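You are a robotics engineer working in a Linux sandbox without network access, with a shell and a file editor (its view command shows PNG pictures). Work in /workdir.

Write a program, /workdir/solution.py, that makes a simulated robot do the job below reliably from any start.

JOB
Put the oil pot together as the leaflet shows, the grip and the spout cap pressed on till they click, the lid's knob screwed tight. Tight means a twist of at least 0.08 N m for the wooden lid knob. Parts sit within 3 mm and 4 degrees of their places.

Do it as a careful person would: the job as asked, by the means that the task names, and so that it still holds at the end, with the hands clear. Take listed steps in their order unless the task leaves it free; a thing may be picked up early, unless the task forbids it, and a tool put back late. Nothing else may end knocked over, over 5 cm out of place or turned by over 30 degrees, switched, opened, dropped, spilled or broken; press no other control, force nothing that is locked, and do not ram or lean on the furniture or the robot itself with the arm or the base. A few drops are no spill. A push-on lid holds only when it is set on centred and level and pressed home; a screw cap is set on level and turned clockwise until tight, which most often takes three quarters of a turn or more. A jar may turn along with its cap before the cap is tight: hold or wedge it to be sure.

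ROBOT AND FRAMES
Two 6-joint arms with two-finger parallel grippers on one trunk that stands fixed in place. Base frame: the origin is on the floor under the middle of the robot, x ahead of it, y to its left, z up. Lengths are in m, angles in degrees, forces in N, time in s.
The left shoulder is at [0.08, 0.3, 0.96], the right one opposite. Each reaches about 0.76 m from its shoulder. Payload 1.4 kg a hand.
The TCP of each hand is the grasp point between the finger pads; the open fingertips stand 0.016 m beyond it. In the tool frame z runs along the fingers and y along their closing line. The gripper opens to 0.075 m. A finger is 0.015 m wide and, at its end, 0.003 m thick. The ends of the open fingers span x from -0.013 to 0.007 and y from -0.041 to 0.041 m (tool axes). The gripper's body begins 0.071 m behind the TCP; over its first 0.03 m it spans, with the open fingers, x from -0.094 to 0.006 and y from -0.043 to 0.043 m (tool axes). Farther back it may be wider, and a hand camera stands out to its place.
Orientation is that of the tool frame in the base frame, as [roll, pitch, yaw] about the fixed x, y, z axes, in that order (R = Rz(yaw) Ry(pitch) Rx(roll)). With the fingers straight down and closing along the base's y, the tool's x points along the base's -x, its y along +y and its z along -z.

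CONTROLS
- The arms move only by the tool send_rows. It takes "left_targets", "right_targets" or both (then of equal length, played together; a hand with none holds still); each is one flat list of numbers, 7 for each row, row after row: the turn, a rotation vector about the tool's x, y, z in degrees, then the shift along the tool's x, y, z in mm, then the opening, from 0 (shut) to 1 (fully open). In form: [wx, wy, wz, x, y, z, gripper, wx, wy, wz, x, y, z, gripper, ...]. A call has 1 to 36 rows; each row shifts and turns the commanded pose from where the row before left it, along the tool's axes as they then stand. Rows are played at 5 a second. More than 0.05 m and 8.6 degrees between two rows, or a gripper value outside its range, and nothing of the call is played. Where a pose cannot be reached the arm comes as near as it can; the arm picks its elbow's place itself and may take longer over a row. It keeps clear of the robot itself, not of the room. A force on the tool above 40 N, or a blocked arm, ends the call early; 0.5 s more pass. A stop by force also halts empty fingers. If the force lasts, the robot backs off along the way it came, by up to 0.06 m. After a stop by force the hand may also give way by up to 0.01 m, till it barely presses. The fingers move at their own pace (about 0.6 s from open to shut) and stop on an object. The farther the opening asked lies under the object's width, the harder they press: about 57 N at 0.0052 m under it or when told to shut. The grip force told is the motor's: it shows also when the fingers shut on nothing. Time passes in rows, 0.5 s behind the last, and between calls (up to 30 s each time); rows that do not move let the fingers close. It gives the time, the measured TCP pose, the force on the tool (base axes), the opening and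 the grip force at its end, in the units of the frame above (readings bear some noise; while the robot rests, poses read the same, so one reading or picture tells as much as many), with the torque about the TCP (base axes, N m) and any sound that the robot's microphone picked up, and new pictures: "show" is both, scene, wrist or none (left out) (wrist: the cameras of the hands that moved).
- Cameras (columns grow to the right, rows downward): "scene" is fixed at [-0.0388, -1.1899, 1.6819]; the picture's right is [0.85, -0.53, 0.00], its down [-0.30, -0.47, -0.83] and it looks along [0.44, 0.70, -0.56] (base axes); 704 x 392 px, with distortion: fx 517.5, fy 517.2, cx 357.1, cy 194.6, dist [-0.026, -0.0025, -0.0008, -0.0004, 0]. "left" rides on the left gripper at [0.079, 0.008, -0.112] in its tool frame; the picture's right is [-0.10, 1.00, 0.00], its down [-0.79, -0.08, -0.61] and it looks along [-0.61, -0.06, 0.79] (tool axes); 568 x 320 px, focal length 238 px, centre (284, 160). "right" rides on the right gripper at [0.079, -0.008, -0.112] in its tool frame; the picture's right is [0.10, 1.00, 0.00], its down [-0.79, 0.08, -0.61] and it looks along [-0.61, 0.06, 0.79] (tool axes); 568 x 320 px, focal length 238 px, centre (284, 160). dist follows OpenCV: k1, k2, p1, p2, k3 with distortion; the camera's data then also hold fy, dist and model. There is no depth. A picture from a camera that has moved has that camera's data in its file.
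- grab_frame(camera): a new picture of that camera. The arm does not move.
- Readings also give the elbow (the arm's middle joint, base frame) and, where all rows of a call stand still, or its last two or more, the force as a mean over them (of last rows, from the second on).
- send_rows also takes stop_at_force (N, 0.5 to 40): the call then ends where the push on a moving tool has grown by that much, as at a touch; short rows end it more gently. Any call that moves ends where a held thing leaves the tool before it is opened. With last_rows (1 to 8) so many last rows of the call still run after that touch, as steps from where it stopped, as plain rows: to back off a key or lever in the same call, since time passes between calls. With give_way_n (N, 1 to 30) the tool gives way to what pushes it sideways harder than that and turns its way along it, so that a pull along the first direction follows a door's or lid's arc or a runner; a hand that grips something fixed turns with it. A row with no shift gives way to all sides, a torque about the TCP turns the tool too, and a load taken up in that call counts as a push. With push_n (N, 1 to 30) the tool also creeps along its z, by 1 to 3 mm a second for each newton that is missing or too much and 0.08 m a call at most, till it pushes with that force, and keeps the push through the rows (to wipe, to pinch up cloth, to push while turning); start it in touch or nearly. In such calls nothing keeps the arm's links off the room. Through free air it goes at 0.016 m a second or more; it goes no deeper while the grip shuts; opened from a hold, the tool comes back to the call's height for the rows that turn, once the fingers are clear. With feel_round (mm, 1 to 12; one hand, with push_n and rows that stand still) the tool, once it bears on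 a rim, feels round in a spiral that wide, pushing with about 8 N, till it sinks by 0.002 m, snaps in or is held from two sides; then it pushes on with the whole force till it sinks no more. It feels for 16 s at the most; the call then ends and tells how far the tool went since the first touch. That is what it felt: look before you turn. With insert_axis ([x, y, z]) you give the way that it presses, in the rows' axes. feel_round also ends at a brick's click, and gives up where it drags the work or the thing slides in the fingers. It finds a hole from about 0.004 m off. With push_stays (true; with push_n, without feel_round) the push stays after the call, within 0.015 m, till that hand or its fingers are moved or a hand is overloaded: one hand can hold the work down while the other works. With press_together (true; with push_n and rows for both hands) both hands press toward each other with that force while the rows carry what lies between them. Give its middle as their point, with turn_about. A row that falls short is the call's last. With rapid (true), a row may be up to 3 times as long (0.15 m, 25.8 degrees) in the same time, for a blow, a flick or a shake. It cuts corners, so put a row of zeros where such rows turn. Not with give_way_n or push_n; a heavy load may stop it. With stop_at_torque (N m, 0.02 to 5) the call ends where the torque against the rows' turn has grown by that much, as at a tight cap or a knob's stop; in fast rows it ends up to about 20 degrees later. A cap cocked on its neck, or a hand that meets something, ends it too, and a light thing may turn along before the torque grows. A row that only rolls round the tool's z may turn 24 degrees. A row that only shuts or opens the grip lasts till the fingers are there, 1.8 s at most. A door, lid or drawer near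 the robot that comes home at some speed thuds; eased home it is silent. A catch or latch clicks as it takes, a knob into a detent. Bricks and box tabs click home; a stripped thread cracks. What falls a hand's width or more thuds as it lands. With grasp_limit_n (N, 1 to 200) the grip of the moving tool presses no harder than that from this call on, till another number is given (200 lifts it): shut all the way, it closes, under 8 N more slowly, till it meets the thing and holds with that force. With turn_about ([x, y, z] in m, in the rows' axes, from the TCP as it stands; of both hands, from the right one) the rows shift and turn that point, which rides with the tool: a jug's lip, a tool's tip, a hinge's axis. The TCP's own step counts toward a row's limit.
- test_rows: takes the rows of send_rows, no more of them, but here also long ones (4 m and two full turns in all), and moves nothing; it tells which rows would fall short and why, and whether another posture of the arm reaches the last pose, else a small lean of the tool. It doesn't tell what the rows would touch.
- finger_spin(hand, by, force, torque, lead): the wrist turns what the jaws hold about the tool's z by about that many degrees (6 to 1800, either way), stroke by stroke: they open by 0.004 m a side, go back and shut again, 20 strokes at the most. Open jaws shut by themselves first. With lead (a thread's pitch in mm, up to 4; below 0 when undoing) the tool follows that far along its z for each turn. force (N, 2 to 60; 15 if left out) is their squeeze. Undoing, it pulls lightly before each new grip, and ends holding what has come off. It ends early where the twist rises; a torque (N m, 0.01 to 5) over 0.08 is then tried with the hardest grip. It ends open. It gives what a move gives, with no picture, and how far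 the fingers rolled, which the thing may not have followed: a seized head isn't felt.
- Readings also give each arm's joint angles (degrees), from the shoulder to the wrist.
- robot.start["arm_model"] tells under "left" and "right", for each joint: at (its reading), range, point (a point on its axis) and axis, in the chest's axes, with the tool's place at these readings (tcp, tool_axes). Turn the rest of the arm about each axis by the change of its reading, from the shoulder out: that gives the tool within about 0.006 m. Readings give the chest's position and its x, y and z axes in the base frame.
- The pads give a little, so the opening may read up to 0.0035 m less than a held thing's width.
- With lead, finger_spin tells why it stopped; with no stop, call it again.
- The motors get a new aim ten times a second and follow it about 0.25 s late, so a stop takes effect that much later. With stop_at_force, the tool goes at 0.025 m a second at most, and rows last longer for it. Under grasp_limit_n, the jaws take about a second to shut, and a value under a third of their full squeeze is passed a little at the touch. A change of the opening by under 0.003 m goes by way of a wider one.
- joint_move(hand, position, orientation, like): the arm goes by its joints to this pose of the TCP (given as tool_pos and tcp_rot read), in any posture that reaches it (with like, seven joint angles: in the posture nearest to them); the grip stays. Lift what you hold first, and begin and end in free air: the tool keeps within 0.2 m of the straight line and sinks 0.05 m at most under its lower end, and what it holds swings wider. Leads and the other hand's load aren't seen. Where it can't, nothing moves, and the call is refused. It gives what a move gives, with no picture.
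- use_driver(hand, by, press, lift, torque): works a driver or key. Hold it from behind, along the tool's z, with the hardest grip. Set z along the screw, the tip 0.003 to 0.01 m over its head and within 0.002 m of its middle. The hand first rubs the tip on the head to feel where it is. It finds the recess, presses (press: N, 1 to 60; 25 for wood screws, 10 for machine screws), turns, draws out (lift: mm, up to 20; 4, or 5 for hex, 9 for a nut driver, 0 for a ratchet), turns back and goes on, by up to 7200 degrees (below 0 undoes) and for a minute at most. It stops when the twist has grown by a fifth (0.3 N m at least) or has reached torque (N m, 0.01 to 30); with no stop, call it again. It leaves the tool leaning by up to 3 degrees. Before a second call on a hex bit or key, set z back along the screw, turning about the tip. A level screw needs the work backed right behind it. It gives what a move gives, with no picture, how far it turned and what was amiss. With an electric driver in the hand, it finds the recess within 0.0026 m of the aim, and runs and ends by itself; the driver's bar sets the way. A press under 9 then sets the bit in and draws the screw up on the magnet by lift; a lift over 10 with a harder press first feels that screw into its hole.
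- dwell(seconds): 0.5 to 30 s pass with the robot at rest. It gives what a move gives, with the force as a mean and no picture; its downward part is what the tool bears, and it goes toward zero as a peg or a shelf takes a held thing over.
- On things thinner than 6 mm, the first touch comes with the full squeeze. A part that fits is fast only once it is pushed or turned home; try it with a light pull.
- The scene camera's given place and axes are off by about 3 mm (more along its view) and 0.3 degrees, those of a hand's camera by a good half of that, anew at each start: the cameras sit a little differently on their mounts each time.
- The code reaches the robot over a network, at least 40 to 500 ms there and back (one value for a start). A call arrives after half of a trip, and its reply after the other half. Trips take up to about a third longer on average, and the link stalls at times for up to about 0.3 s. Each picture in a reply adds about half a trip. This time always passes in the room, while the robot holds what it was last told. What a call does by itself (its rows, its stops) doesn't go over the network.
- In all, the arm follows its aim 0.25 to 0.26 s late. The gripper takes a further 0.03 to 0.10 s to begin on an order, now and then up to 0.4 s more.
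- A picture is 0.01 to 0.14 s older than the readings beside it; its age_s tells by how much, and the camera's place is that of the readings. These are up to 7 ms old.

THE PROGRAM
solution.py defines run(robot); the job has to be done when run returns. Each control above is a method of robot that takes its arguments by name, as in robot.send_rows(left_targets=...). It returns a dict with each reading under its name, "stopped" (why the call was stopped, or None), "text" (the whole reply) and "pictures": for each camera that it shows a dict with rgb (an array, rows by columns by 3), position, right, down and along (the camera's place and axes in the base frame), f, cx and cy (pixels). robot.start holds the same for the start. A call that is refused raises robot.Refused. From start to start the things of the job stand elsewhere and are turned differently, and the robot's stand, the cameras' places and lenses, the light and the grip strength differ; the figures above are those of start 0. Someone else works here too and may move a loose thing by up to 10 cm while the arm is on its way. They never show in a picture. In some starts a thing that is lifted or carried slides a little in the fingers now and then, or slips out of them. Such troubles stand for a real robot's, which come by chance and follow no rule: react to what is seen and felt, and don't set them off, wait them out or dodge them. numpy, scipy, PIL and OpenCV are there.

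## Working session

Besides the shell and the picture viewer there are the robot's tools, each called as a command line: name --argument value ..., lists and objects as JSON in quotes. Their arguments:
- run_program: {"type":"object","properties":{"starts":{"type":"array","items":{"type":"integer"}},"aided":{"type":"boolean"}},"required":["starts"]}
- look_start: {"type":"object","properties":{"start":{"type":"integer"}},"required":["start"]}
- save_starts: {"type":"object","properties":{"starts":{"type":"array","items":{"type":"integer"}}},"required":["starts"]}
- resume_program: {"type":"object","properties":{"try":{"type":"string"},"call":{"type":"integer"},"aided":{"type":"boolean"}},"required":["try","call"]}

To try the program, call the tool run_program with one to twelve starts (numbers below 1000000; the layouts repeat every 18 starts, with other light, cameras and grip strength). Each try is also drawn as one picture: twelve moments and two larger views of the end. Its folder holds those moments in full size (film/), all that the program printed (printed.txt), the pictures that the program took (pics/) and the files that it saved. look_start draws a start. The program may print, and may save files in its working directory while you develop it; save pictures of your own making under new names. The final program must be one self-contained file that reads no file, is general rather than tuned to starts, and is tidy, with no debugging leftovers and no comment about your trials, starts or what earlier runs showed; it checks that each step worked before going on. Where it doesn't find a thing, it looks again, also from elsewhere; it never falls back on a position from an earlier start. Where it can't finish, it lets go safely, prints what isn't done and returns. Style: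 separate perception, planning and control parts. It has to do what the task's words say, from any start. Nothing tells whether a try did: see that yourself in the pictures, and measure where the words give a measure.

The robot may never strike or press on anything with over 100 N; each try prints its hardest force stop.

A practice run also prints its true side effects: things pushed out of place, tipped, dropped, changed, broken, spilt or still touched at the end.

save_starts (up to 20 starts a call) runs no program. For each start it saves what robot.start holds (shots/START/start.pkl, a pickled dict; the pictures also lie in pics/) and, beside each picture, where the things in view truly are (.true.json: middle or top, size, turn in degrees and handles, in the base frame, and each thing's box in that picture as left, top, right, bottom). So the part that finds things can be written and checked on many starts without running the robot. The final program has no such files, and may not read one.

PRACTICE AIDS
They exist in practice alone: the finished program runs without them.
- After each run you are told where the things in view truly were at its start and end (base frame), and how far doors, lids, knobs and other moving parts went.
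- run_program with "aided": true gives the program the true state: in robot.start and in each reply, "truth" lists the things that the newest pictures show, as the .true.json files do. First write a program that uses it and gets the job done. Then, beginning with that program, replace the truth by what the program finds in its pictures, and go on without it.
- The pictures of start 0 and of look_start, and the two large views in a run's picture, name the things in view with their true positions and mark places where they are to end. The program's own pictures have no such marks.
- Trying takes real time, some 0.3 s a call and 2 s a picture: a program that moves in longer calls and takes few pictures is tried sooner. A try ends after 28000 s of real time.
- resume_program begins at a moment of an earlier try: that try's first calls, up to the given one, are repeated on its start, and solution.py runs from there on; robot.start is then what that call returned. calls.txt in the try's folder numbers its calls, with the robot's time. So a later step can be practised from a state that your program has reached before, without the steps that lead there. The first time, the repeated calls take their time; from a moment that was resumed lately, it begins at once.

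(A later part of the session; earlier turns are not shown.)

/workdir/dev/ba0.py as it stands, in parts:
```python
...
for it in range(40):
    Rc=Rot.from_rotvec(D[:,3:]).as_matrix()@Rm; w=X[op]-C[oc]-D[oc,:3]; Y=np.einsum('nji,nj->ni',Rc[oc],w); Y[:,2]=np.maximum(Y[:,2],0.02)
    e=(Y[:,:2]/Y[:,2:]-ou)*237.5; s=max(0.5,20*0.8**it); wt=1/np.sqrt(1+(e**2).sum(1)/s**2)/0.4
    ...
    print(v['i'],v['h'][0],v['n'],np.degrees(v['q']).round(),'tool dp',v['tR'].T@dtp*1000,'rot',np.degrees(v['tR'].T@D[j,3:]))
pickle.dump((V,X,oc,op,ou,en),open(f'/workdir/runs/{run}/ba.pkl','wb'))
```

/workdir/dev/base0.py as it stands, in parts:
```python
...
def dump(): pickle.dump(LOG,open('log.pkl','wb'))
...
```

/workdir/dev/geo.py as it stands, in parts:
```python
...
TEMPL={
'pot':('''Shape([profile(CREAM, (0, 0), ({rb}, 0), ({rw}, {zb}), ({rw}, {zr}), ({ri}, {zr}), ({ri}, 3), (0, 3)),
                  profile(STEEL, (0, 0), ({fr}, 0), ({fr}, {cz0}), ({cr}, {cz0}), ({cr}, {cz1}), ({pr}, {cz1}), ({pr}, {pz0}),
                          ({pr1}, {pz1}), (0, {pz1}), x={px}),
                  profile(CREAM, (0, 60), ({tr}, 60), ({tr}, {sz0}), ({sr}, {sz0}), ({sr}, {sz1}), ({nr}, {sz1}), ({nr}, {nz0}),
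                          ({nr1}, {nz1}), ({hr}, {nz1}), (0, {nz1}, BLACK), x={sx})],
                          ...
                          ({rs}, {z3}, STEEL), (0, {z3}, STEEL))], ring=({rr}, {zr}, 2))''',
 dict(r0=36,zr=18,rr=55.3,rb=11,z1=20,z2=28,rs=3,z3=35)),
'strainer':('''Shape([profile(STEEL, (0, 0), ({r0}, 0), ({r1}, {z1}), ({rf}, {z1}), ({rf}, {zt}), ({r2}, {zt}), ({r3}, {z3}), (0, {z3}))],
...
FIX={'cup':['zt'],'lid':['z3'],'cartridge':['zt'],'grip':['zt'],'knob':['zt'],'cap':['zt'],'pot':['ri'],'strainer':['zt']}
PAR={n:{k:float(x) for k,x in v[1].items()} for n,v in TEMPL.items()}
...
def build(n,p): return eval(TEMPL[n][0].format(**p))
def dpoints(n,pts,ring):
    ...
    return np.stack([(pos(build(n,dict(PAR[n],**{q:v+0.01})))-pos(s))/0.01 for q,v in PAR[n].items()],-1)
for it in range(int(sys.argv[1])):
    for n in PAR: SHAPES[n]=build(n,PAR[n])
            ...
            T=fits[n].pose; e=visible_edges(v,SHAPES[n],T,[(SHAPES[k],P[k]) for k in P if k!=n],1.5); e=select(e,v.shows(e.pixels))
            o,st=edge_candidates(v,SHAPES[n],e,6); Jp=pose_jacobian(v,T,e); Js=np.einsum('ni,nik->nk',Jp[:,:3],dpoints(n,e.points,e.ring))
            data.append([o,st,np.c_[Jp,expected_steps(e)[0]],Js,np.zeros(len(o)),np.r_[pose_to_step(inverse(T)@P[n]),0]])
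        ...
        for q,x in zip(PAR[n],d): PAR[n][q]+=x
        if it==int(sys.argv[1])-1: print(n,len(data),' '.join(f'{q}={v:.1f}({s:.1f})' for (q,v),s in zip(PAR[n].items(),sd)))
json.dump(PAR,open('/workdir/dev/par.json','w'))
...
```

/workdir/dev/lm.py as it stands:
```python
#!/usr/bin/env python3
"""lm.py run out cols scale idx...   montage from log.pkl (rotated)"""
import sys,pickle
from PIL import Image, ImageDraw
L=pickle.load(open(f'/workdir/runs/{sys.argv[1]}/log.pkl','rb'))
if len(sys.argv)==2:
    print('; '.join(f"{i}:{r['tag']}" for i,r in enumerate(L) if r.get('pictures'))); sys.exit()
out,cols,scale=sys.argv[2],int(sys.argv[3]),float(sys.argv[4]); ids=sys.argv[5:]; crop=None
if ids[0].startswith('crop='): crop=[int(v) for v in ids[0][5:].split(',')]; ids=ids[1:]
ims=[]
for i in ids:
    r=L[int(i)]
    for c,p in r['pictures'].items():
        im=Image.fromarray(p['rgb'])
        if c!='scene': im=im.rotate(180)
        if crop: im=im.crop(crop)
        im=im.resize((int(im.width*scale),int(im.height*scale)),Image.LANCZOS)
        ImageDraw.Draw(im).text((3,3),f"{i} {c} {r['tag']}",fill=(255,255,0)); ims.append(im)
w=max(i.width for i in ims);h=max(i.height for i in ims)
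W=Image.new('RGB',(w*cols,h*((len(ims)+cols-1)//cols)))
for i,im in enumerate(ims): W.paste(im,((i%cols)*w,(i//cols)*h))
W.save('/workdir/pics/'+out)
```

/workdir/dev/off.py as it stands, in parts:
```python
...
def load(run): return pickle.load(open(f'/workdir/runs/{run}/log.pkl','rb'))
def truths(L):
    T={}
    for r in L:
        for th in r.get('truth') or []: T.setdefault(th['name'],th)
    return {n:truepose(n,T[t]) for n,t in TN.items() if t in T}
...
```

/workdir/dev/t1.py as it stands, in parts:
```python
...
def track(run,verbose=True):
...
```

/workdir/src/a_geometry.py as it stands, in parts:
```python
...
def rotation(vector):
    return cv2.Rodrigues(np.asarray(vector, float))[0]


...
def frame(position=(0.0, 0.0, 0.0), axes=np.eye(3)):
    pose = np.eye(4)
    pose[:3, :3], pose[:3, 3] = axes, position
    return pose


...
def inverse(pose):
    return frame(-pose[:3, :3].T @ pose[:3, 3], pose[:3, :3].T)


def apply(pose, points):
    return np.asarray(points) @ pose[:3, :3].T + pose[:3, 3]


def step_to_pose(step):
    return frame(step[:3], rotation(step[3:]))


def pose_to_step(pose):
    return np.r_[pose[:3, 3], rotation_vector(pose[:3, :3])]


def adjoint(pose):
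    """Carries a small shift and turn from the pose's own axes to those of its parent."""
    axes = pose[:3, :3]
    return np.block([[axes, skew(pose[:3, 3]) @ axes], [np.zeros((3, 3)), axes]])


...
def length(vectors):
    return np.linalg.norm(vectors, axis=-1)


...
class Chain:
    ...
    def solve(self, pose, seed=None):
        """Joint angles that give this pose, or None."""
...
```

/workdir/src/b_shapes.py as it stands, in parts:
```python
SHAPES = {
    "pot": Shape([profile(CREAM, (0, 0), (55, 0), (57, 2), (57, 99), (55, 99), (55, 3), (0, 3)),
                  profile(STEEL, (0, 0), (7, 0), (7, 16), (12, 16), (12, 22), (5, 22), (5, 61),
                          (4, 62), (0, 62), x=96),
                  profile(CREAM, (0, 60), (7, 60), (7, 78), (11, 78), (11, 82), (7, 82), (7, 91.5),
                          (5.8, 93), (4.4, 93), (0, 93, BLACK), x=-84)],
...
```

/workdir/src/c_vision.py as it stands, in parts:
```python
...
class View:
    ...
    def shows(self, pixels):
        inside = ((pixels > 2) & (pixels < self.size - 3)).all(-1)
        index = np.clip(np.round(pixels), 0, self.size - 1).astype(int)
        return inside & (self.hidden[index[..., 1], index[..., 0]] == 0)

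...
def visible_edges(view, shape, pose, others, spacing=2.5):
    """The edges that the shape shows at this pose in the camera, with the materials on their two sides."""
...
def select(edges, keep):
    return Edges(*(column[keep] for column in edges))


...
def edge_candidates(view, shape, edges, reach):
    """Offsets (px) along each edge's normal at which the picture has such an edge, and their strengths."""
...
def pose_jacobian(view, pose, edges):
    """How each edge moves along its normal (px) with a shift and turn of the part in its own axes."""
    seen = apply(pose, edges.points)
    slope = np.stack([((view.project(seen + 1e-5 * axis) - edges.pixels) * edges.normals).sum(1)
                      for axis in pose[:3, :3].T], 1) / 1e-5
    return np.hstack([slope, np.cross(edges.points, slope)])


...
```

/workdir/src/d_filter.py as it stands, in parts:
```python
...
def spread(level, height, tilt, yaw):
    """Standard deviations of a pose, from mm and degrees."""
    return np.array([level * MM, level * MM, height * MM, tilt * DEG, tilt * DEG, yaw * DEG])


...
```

```bash
cd /workdir && export OMP_NUM_THREADS=1; for s in 1 3 7; do python dev/ba0.py 007_start$s 2>/dev/null | head -2; python dev/fit0.py 007_start$s | sed -n 9,12p; python dev/t1.py 007_start$s 0 | tail -4; done; python dev/lm.py 007_start1
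```

```text
47 453 2175
median 0.20643043897228155 0.8983908045977012
2 [-2.15 -8.83  3.67 -0.27  0.52 -0.04 -0.06]
[[-2.63 -2.32 -4.31 -0.05  0.02 -2.46  0.36 -0.52 -0.06  0.21 -0.78  0.74 -0.27  0.33]
 [-3.88 -2.02  0.26  0.35  0.07 -3.32 -1.06 -0.18 -0.97  2.8  -0.82  0.72  0.08  0.55]]
rms [0.73 1.26 0.75 0.14 0.19 0.19] med [0.37 0.61 0.34 0.09 0.1  0.11]
left [ 0.14 -1.4   0.46 -0.38 -0.34  2.45] [ 3.9  -1.25  0.39] [-0.39  0.34 -1.61 -0.22  0.07  0.01]
right [-0.45  0.18 -2.23  1.71 -0.06 -3.  ] [ 1.11  6.36 -5.6 ] [1.02 1.24 4.91 0.19 0.21 0.01]
{'pot': [2.4, -0.9, 0.3, 0.0], 'cup': [1.4, 1.0, 0.8, 0.0], 'lid': [1.9, -0.9, -1.3, 0.0], 'strainer': [2.0, -1.1, -0.6, 0.3], 'cartridge': [2.8, 0.3, -0.2, -0.0], 'grip': [-1.0, -0.0, 0.6, -0.0], 'knob': [-1.2, -0.9, 0.1, -0.0], 'cap': [1.3, -1.1, 0.3, -0.0]}
4.040298223495483
47 353 1830
median 0.20604306601625438 0.892896174863388
2 [-1.47 -4.26 -7.97 -0.15  0.85  0.23  1.35]
[[ 1.65 -1.94  0.39  0.17 -0.14 -1.01  0.23  1.15  0.67 -0.25  1.48 -0.06 -0.26  1.3 ]
 [ 0.3  -7.27 -1.27  0.93  0.   -2.62  0.89  0.36  0.86 -0.79  0.31  0.26  0.01  0.37]]
rms [1.46 0.95 1.14 0.22 0.28 0.27] med [0.65 0.41 0.38 0.13 0.08 0.19]
left [ 0.37 -1.31 -0.27  1.17  1.72  0.87] [ 4.86 -1.38 -0.29] [-1.74  3.71 -2.33 -0.04  0.18  0.22]
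right [ 0.62 -1.16  0.55 -0.74  1.23 -2.86] [ 1.92  0.75 -1.96] [ 0.93  1.79 -1.02  0.09  0.15  0.  ]
{'pot': [-0.2, 0.3, 0.5, 0.8], 'cup': [0.1, 0.4, 1.8, -0.0], 'lid': [-1.4, -0.3, -3.0, -0.0], 'strainer': [-0.5, -1.0, -0.4, 0.6], 'cartridge': [-0.8, 1.3, -0.2, -0.0], 'grip': [-0.5, -0.4, 0.8, -0.0], 'knob': [-1.0, -0.5, -0.0, 0.0], 'cap': [-0.4, 0.0, 0.3, 0.0]}
3.6301300525665283
47 626 3506
median 0.2493301010094556 0.8719338277239019
2 [ -3.51   1.24 -11.48  -0.61   0.99   0.76   2.29]
[[ 1.94  3.25  7.16 -0.21  0.18  2.43 -0.78 -0.43  2.02  1.3  -0.11  0.53 -0.68  1.84]
 [ 0.93 -3.26  1.84  0.22  0.23 -4.68  0.83 -0.09  0.65 -0.03  0.38  0.42  0.4   0.48]]
rms [1.44 0.95 1.22 0.13 0.19 0.19] med [0.9  0.6  0.39 0.07 0.09 0.13]
left [-0.04  0.21 -1.84  2.65  0.37 -2.52] [ 1.18  4.38 -2.  ] [ 0.72  2.8   4.56  0.16 -0.    0.03]
right [ 0.43 -0.6  -0.73  0.73  1.04 -4.71] [ 1.74  2.14 -1.39] [-0.43  2.21 -1.58 -0.03  0.24  0.1 ]
{'pot': [-0.7, -4.2, 0.5, 0.3], 'cup': [5.1, -0.2, -0.1, -0.0], 'lid': [1.0, 3.4, 0.1, -0.0], 'strainer': [-0.2, -2.5, -0.6, 0.3], 'cartridge': [-0.0, 0.2, 0.1, -0.0], 'grip': [2.1, 0.3, 0.3, 0.0], 'knob': [0.2, 0.8, -0.0, -0.0], 'cap': [-1.3, 0.4, -0.4, -0.0]}
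3.8756093978881836
0:start; 3:park; 6:park; 7:scene; 9:survey; 11:survey; 13:survey; 15:wooden lid knob hi; 17:wooden lid knob lo; 19:wooden lid knob side; 22:charcoal cartridge hi; 24:charcoal cartridge lo; 26:charcoal cartridge side; 29:mesh strainer hi; 31:mesh strainer lo; 33:mesh strainer side; 35:mesh strainer side; 37:mesh strainer flat; 40:oil pot hi; 42:oil pot lo; 44:oil pot side; 46:oil pot side; 48:oil pot flat; 51:park; 53:survey; 55:survey; 57:survey; 59:oil pot lid hi; 61:oil pot lid lo; 63:oil pot lid side; 65:oil pot lid side; 67:oil pot lid flat; 70:filter cup hi; 72:filter cup lo; 74:filter cup side; 76:filter cup side; 78:filter cup flat; 81:oil pot hi; 83:oil pot lo; 85:oil pot side; 87:oil pot side; 89:oil pot flat; 92:spout cap hi; 94:spout cap lo; 96:spout cap side; 99:wooden grip hi; 101:wooden grip lo; 103:wooden grip side; 106:park
```

```bash
cd /workdir && export OMP_NUM_THREADS=1; python dev/lm.py 007_start1 m0.png 2 3 crop=140,150,420,320 61 63 65 67 35 37; python dev/lm.py 007_start3 | tr ';' '\n' | grep -E 'lid (lo|side|flat)|strainer' | tr '\n' ' '; python dev/lm.py 007_start7 | tr ';' '\n' | grep -E 'lid (lo|side|flat)' | tr '\n' ' '
```

```text
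 29:mesh strainer hi  31:mesh strainer lo  33:mesh strainer side  35:mesh strainer side  37:mesh strainer flat  68:oil pot lid lo  70:oil pot lid side  72:oil pot lid side  74:oil pot lid flat  75:oil pot lid lo  77:oil pot lid side  79:oil pot lid side  81:oil pot lid flat 
```

View /workdir/pics/m0.png

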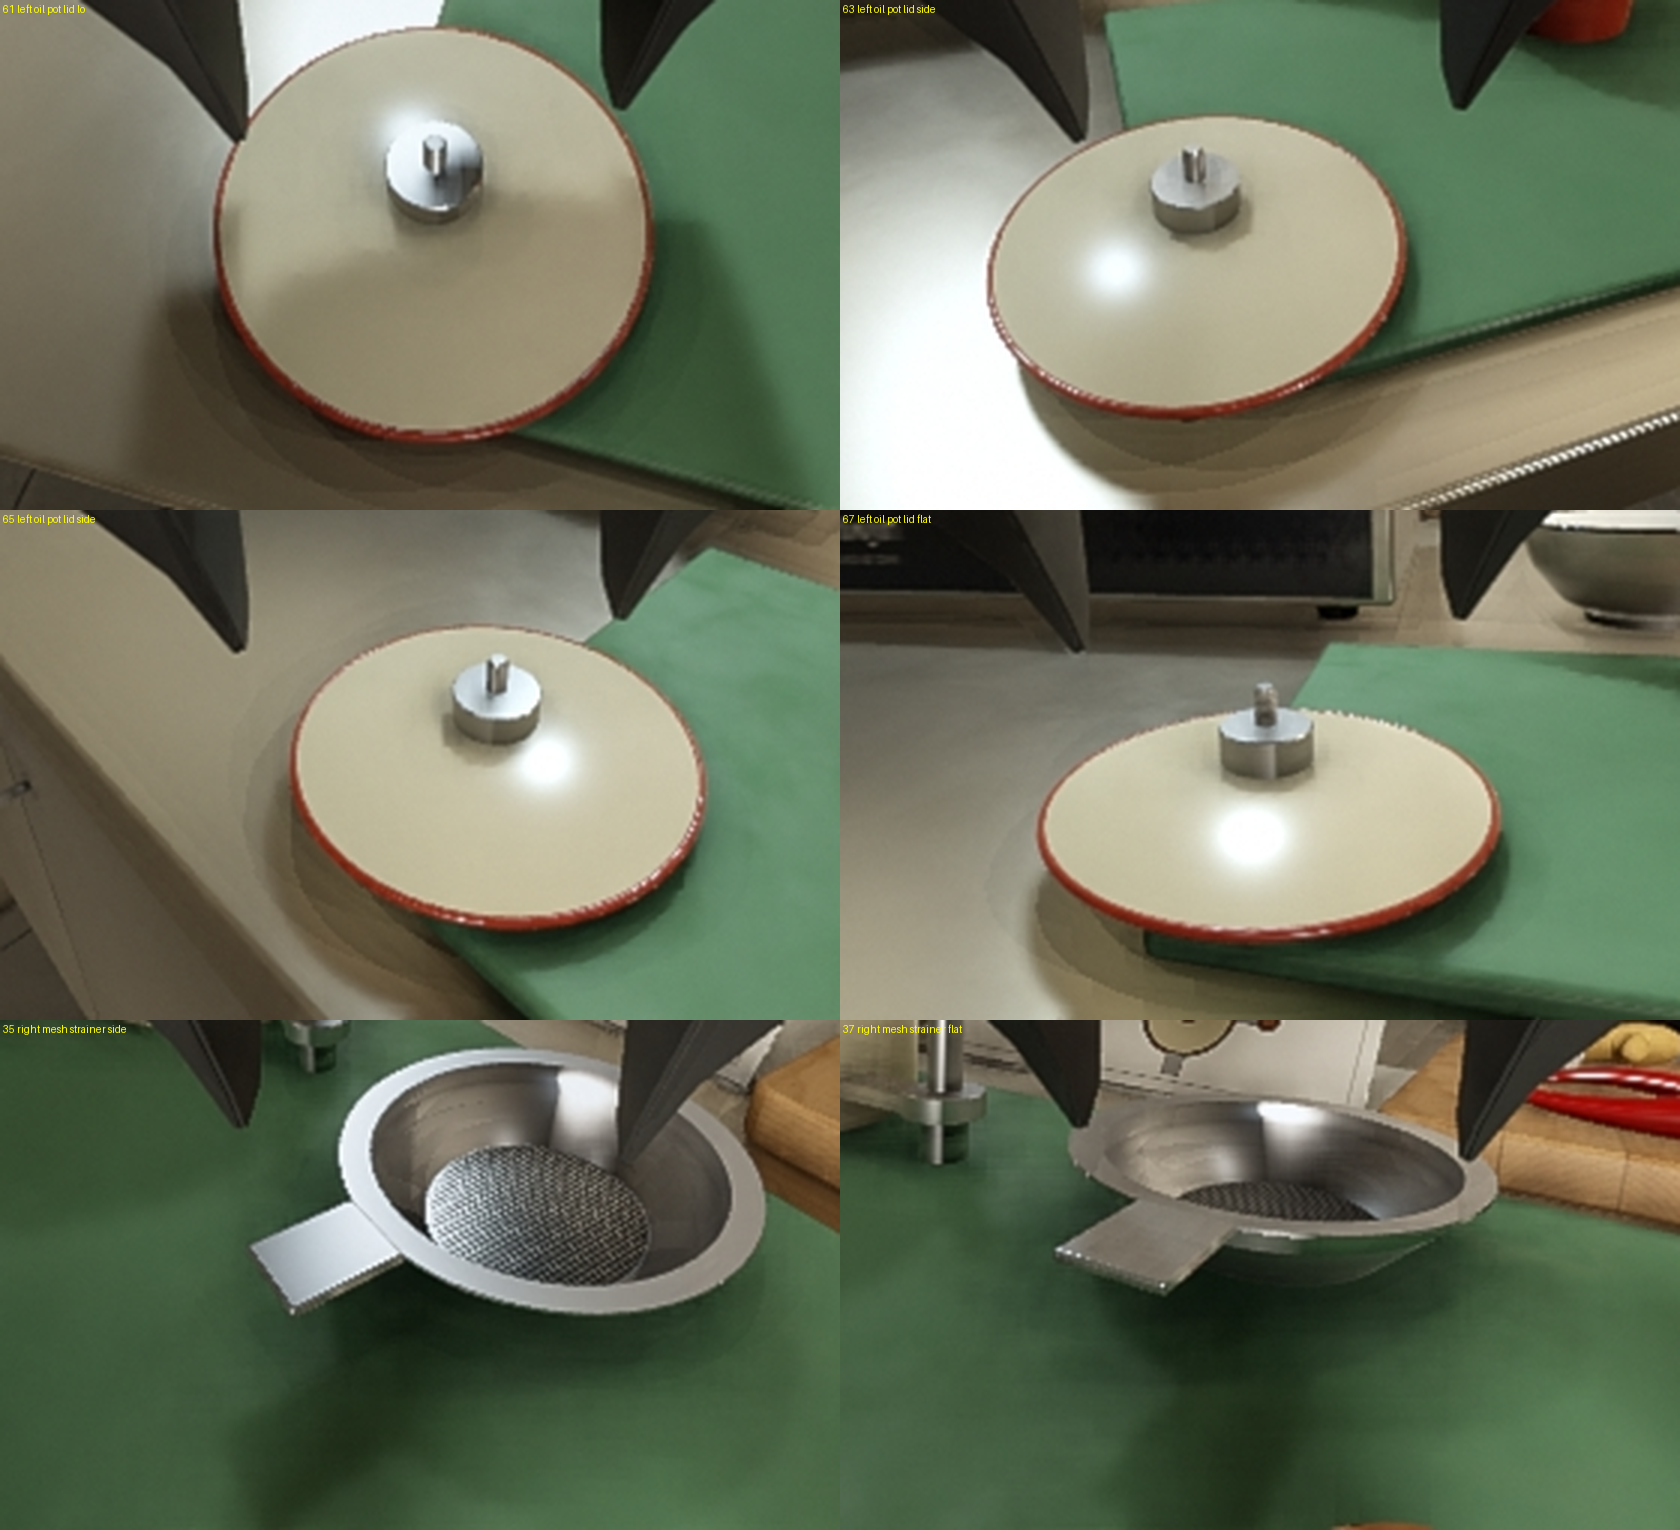

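```bash
cd /workdir && export OMP_NUM_THREADS=1; python - <<'E'
s=open('dev/geo.py').read()
head=s[:s.index('for it in range(int(sys.argv[1]))')]
head=head.replace("dict(r0=36,zr=18,rr=55.3,rb=11,z1=20,z2=28,rs=3,z3=35)","dict(r0=43,zr=9,rr=55,rb=11.5,z1=17,z2=25,rs=3,z3=35)")
head+='''
def write_shapes():
    json.dump(PAR,open('/workdir/dev/par.json','w'))
    open('/workdir/src/b_shapes.py','w').write('SHAPES = {\\n'+''.join(f'    "{n}": '+TEMPL[n][0].format(**{q:f'{round(v,1):g}' for q,v in PAR[n].items()})+',\\n' for n in PAR)+'}\\n\\n')
for n in PAR: SHAPES[n]=build(n,PAR[n])
'''
open('dev/geolib.py','w').write(head)
E
rm dev/par.json
cat > dev/jba.py <<'E'
exec(open('/workdir/dev/geolib.py').read())
import scipy.sparse as sp, scipy.sparse.linalg as spl
runs=sys.argv[1:]
LENS=float(os.environ.get('LENS',1e-6))
def sk(v):
    S=np.zeros(v.shape[:-1]+(3,3)); S[...,0,1]=-v[...,2];S[...,0,2]=v[...,1];S[...,1,2]=-v[...,0]; return S-S.swapaxes(-1,-2)
N=0
def alloc(k):
    global N; N+=k; return np.arange(N-k,N)
SI={n:alloc(len(PAR[n])) for n in PAR}
D=[]
for run in runs:
    out={i:(v,P,f) for i,v,P,f in track(run,False) if v.camera!='scene'}
    L=load(run); TP=truths(L)
    V,X,oc,op,ou,en=pickle.load(open(f'/workdir/runs/{run}/ba.pkl','rb'))
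    k=en<1.5; oc,op,ou=oc[k],op[k],ou[k]
    Cs=[]
    for v in V:
        _,P,f=out[v['i']]; n=max(f,key=lambda n:f[n].count*(n!='lid')) if f else 'pot'
        Cs.append(TP[n]@inverse(P[n]))
    B=[frame(v['c']+v['D'][:3],rotation(v['D'][3:])@v['R']) for v in V]
    good=[j for j,v in enumerate(V) if v['n']>=30]
    pts=np.array([[0,0,0],[.1,0,.2],[-.1,0,.2],[0,-.1,.15]])
    a=np.vstack([apply(B[j],pts) for j in good]); b=np.vstack([apply(Cs[j],pts) for j in good])
    Rg=Rotation.align_vectors(b-b.mean(0),a-a.mean(0))[0].as_matrix(); s=np.sqrt(b.var(0).sum()/a.var(0).sum())
    tf=lambda x:(x-a.mean(0))@Rg.T*s+b.mean(0)
    X=tf(X)
    d=dict(run=run,V=[out[v['i']][0] for v in V],ids=[v['i'] for v in V],C=Cs,X=X,oc=oc,op=op,ou=ou*237.5,TP=TP,P=dict(TP),seen=[list(out[v['i']][2]) for v in V],
       ci=alloc(6*len(V)).reshape(-1,6),xi=alloc(3*len(X)).reshape(-1,3),pi={n:alloc(6) for n in TP},li={h:alloc(5) for h in HANDS},lens={h:np.zeros(5) for h in HANDS},
       hand=np.array([HANDS.index(v['h']) for v in V]),tags=[v['tag'] for v in V])
    for sn,t in zip(d['seen'],d['tags']):
        if 'lid' in t and 'knob' not in t and 'lid' not in sn: sn.append('lid')
    D.append(d)
def lensJ(xy):  # px shift by (f rel, cx, cy, k1, fy rel)
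    r2=(xy**2).sum(1,keepdims=True); o=np.ones(len(xy))
    return np.stack([xy*237.5,np.c_[o,0*o],np.c_[0*o,o],xy*r2*237.5,xy*[0,237.5]],-1)
sched=[4,4,3,3,2.5,2,2,1.5,1.5,1.2,1,1,.8,.8,.7,.7,.7,.7]
for it,width in enumerate(sched):
    for n in PAR: SHAPES[n]=build(n,PAR[n])
    rows=[];cols=[];vals=[];rhs=[];M=0
    def add(J,c,r):
        global M
        c=np.broadcast_to(c,J.shape); rows.append(np.repeat(np.arange(M,M+len(J)),J.shape[1])); cols.append(c.ravel()); vals.append(J.ravel()); rhs.append(r); M+=len(J)
    st_e=[];st_s=[]
    for d in D:
        C=np.array(d['C']); oc,op=d['oc'],d['op']; Y=np.einsum('nji,nj->ni',C[oc,:3,:3],d['X'][op]-C[oc,:3,3]); Y[:,2]=np.maximum(Y[:,2],.02)
        xy=Y[:,:2]/Y[:,2:]; JL=lensJ(xy); ln=np.array([d['lens'][h] for h in HANDS])[d['hand'][oc]]
        e=d['ou']-xy*237.5-np.einsum('nik,nk->ni',JL,ln); wt=1/np.sqrt(1+(e**2).sum(1)/max(.5,(width-.5)*2)**2)/0.35
        Jp=np.zeros((len(oc),2,3));Jp[:,0,0]=Jp[:,1,1]=1/Y[:,2];Jp[:,:,2]=-Y[:,:2]/Y[:,2:]**2; Jp*=237.5
        J=np.concatenate([-Jp,Jp@sk(Y),Jp@C[oc,:3,:3].swapaxes(1,2),JL],2)*wt[:,None,None]
        c=np.concatenate([d['ci'][oc],d['xi'][op],np.array([d['li'][h] for h in HANDS])[d['hand'][oc]]],1)
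        add(J.reshape(-1,14),np.repeat(c,2,0),(e*wt[:,None]).ravel()); st_s.append(np.median(length(e)))
        for j,v in enumerate(d['V']):
            Ci=inverse(d['C'][j]); PP={n:Ci@T for n,T in d['P'].items()}
            for n in d['seen'][j]:
                T=PP[n]
                if length(T[:3,3])>0.4: continue
                eg=visible_edges(v,SHAPES[n],T,[(SHAPES[k],PP[k]) for k in PP if k!=n],2.0); eg=select(eg,v.shows(eg.pixels))
                if len(eg.points)<5: continue
                o,stg=edge_candidates(v,SHAPES[n],eg,int(2*width+3)); Jq=pose_jacobian(v,T,eg); Js=np.einsum('ni,nik->nk',Jq[:,:3],dpoints(n,eg.points,eg.ring))
                Jl=np.einsum('ni,nik->nk',eg.normals,lensJ((eg.pixels-v.centre)/237.5)); o=o-(Jl@d['lens'][v.camera])[:,None]
                lk=stg*np.exp(-.5*(o/width)**2); f=o[np.arange(len(o)),lk.argmax(1)]; w=np.sqrt(lk.max(1))/max(.7,width*.7)
                add(np.c_[Jq,-Jq@adjoint(inverse(T)),Js,Jl]*w[:,None],np.r_[d['pi'][n],d['ci'][j],SI[n],d['li'][v.camera]],f*w); st_e+=list(f[lk.max(1)>.2])
        for n,T in d['P'].items():
            s=spread(.35,.15,.1,.4) if n!='lid' else spread(.4,.3,.5,.4)
            add(np.diag(1/s),d['pi'][n],pose_to_step(inverse(T)@d['TP'][n])/s)
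        for h in HANDS:
            s=np.array([.02,3,3,.02,.002])*LENS; add(np.diag(1/s),d['li'][h],-d['lens'][h]/s)
        for j in range(len(C)): add(np.diag(1/spread(10,10,3,3)),d['ci'][j],np.zeros(6))
    for n in PAR:
        s=np.array([.02 if q in FIX[n] else 1.5 for q in PAR[n]]); add(np.diag(1/s),SI[n],np.array([TEMPL[n][1][q]-x for q,x in PAR[n].items()])/s)
    J=sp.csr_matrix((np.concatenate(vals),(np.concatenate(rows),np.concatenate(cols))),(M,N)); H=(J.T@J+sp.eye(N)*1e-6).tolil()
    for d in D: xi=d['xi'].ravel(); H[xi,xi]=H[xi,xi].toarray()+30
    lu=spl.splu(H.tocsc()); x=lu.solve(J.T@np.concatenate(rhs))
    for d in D:
        d['C']=[c@step_to_pose(x[i]) for c,i in zip(d['C'],d['ci'])]; d['X']=d['X']+x[d['xi']]
        for n in d['P']: d['P'][n]=d['P'][n]@step_to_pose(x[d['pi'][n]])
        for h in HANDS: d['lens'][h]=d['lens'][h]+x[d['li'][h]]
    for n in PAR:
        for q,i in zip(PAR[n],SI[n]): PAR[n][q]+=x[i]
    print(it,np.round(st_s,2),len(st_e),np.std(st_e).round(2),flush=True)
for n in PAR:
    sd=[np.sqrt(lu.solve(np.eye(1,N,i)[0])[i]) for i in SI[n]]
    print(n,' '.join(f'{q}={v:.1f}({s:.1f})' for (q,v),s in zip(PAR[n].items(),sd)))
for d in D:
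    print(d['run'],{h:(d['lens'][h]*[100,1,1,100,100]).round(2).tolist() for h in HANDS}); print({n:(pose_to_step(inverse(d['TP'][n])@d['P'][n])/spread(1,1,1,1)).round(1).tolist() for n in d['P']})
pickle.dump([dict(run=d['run'],ids=d['ids'],C=d['C'],P=d['P'],tags=d['tags'],hand=d['hand'],told=[v.told_pose for v in d['V']],n=np.bincount(d['oc'],minlength=len(d['C'])),seen=d['seen']) for d in D],open('/workdir/dev/jba.pkl','wb'))
write_shapes()
E
time LENS=1 python dev/jba.py 007_start1 007_start3 007_start7 | tail -34
```

```text
right [ 0.41 -0.63 -0.76  0.7   1.05 -4.71] [ 1.77  2.37 -1.68] [-0.42  2.26 -1.46 -0.01  0.24  0.1 ]
{'pot': [-0.6, -3.9, 0.4, 0.3], 'cup': [4.6, -0.1, -0.2, -0.0], 'lid': [-0.6, 2.6, 0.3, -0.0], 'strainer': [-0.0, -2.3, -0.6, 0.2], 'cartridge': [-0.1, 0.0, 0.2, -0.0], 'grip': [1.8, 0.4, 0.3, 0.0], 'knob': [0.1, 0.9, -0.0, -0.0], 'cap': [-1.2, 0.2, -0.4, -0.0]}
0 [1.55 1.93 1.37] 93410 1.49
1 [0.25 0.23 0.28] 96396 1.16
2 [0.25 0.23 0.28] 91880 0.95
3 [0.25 0.23 0.27] 99827 0.97
4 [0.25 0.23 0.27] 93178 0.85
5 [0.25 0.22 0.27] 91579 0.72
6 [0.25 0.22 0.28] 92340 0.7
7 [0.25 0.22 0.27] 87643 0.59
8 [0.24 0.22 0.27] 86929 0.57
9 [0.24 0.22 0.27] 85674 0.51
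10 [0.24 0.22 0.27] 83807 0.45
11 [0.24 0.22 0.27] 82438 0.44
12 [0.24 0.22 0.27] 80968 0.39
13 [0.22 0.21 0.25] 79940 0.39
14 [0.22 0.2  0.24] 78766 0.36
15 [0.22 0.2  0.24] 78012 0.36
16 [0.21 0.19 0.24] 79244 0.36
17 [0.21 0.19 0.23] 79917 0.36
pot rb=55.8(0.1) rw=57.9(0.0) zb=2.0(0.1) zr=98.1(0.1) ri=55.1(0.0) fr=4.5(0.1) cz0=20.6(0.1) cr=12.0(0.0) cz1=20.7(0.1) pr=4.7(0.0) pz0=59.2(0.1) pr1=4.9(0.1) pz1=59.5(0.1) px=97.1(0.0) tr=7.5(0.0) sz0=77.4(0.1) sr=11.0(0.0) sz1=81.4(0.1) nr=7.0(0.0) nz0=90.6(0.1) nr1=5.7(0.1) nz1=92.5(0.1) hr=4.4(0.0) sx=-84.2(0.0) aw=8.1(0.0) az=18.2(0.1) rr=57.0(0.0)
cup fr=30.4(0.0) z1=32.2(0.1) r1=51.4(0.1) r2=52.6(0.0) z2=33.5(0.0) z3=58.5(0.0) rf=59.5(0.0) z4=58.0(0.0) r3=51.2(0.0) zt=78.0(0.0) r4=51.1(0.0) z5=32.0(0.0) r5=30.4(0.0) z6=31.7(0.1) z7=-0.2(0.1)
lid r0=43.0(1.5) zr=8.3(0.1) rr=55.4(0.0) rb=11.7(0.0) z1=16.5(0.2) z2=25.8(0.1) rs=2.7(0.0) z3=35.0(0.0)
strainer r0=26.7(0.3) r1=48.5(0.1) z1=25.8(0.0) rf=55.5(0.0) zt=25.0(0.0) r2=47.6(0.0) r3=28.5(0.1) z3=1.6(0.1) aw=11.2(0.0) al=81.9(0.1) az=25.3(0.1)
cartridge r0=21.1(0.6) r1=27.8(0.0) z0=3.4(0.1) z1=10.4(0.0) z2=35.8(0.0) z3=36.7(0.9) r2=28.1(0.0) zt=42.0(0.0)
grip r=13.8(0.0) z1=60.9(0.0) r2=9.0(0.0) zt=66.0(0.0)
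knob r0=10.6(0.0) z0=12.0(1.5) r=16.9(0.0) z1=12.9(0.1) z2=21.9(0.0) r2=13.0(0.0) zt=26.0(0.0)
cap r=10.9(0.0) z1=15.7(0.1) r2=9.1(0.0) zt=18.0(0.0)
007_start1 {'left': [-0.34, 0.26, 0.08, -0.17, -0.17], 'right': [-0.2, -0.47, -0.11, -0.15, -0.08]}
{'pot': [0.3, 0.2, 1.0, 0.1, -0.2, 0.3], 'cup': [-0.7, 0.4, -0.0, -0.0, -0.1, 0.0], 'lid': [1.1, -0.5, -0.8, 0.2, 0.5, -0.0], 'strainer': [0.3, -0.2, -1.0, 0.0, -0.2, 0.3], 'cartridge': [0.4, -0.3, -0.5, 0.2, -0.1, 0.0], 'grip': [0.6, -0.0, -0.1, 0.1, 0.2, -0.0], 'knob': [0.3, 0.0, 0.7, -0.1, 0.0, 0.0], 'cap': [0.0, 0.3, 0.1, -0.1, -0.0, -0.0]}
007_start3 {'left': [-0.11, -0.23, -0.34, -0.1, -0.11], 'right': [-0.01, -0.28, 0.35, -0.05, -0.11]}
{'pot': [0.0, -0.6, 0.8, 0.0, 0.1, 0.3], 'cup': [0.0, 0.1, -0.2, 0.2, 0.2, 0.0], 'lid': [0.3, -0.5, -0.7, 0.2, 0.2, 0.0], 'strainer': [-0.1, 0.1, -0.2, -0.0, 0.2, 0.4], 'cartridge': [0.3, -0.1, -0.8, 0.1, 0.0, -0.0], 'grip': [0.2, 0.1, 0.2, 0.0, 0.1, 0.0], 'knob': [0.1, -0.0, 0.4, 0.0, 0.0, -0.0], 'cap': [0.2, -0.3, 0.0, 0.0, 0.0, 0.0]}
007_start7 {'left': [-0.0, 0.37, 0.26, -0.05, -0.22], 'right': [-0.22, 0.18, 0.37, -0.13, -0.22]}
{'pot': [-0.3, -0.3, 0.9, 0.3, -0.2, 0.1], 'cup': [1.3, -0.1, -0.7, 0.5, -0.1, -0.0], 'lid': [1.0, -1.6, 2.1, -5.1, -0.3, 0.0], 'strainer': [0.0, -0.4, -1.1, 0.1, -0.3, -0.1], 'cartridge': [0.1, -0.3, -0.7, -0.5, 0.1, -0.0], 'grip': [0.1, -0.0, 0.2, 0.2, 0.1, -0.0], 'knob': [-0.4, 0.0, 0.6, 0.1, 0.1, -0.0], 'cap': [0.2, -0.0, 0.1, -0.0, -0.1, -0.0]}
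real	1m15.131s
user	1m13.709s
sys	0m1.400s
```

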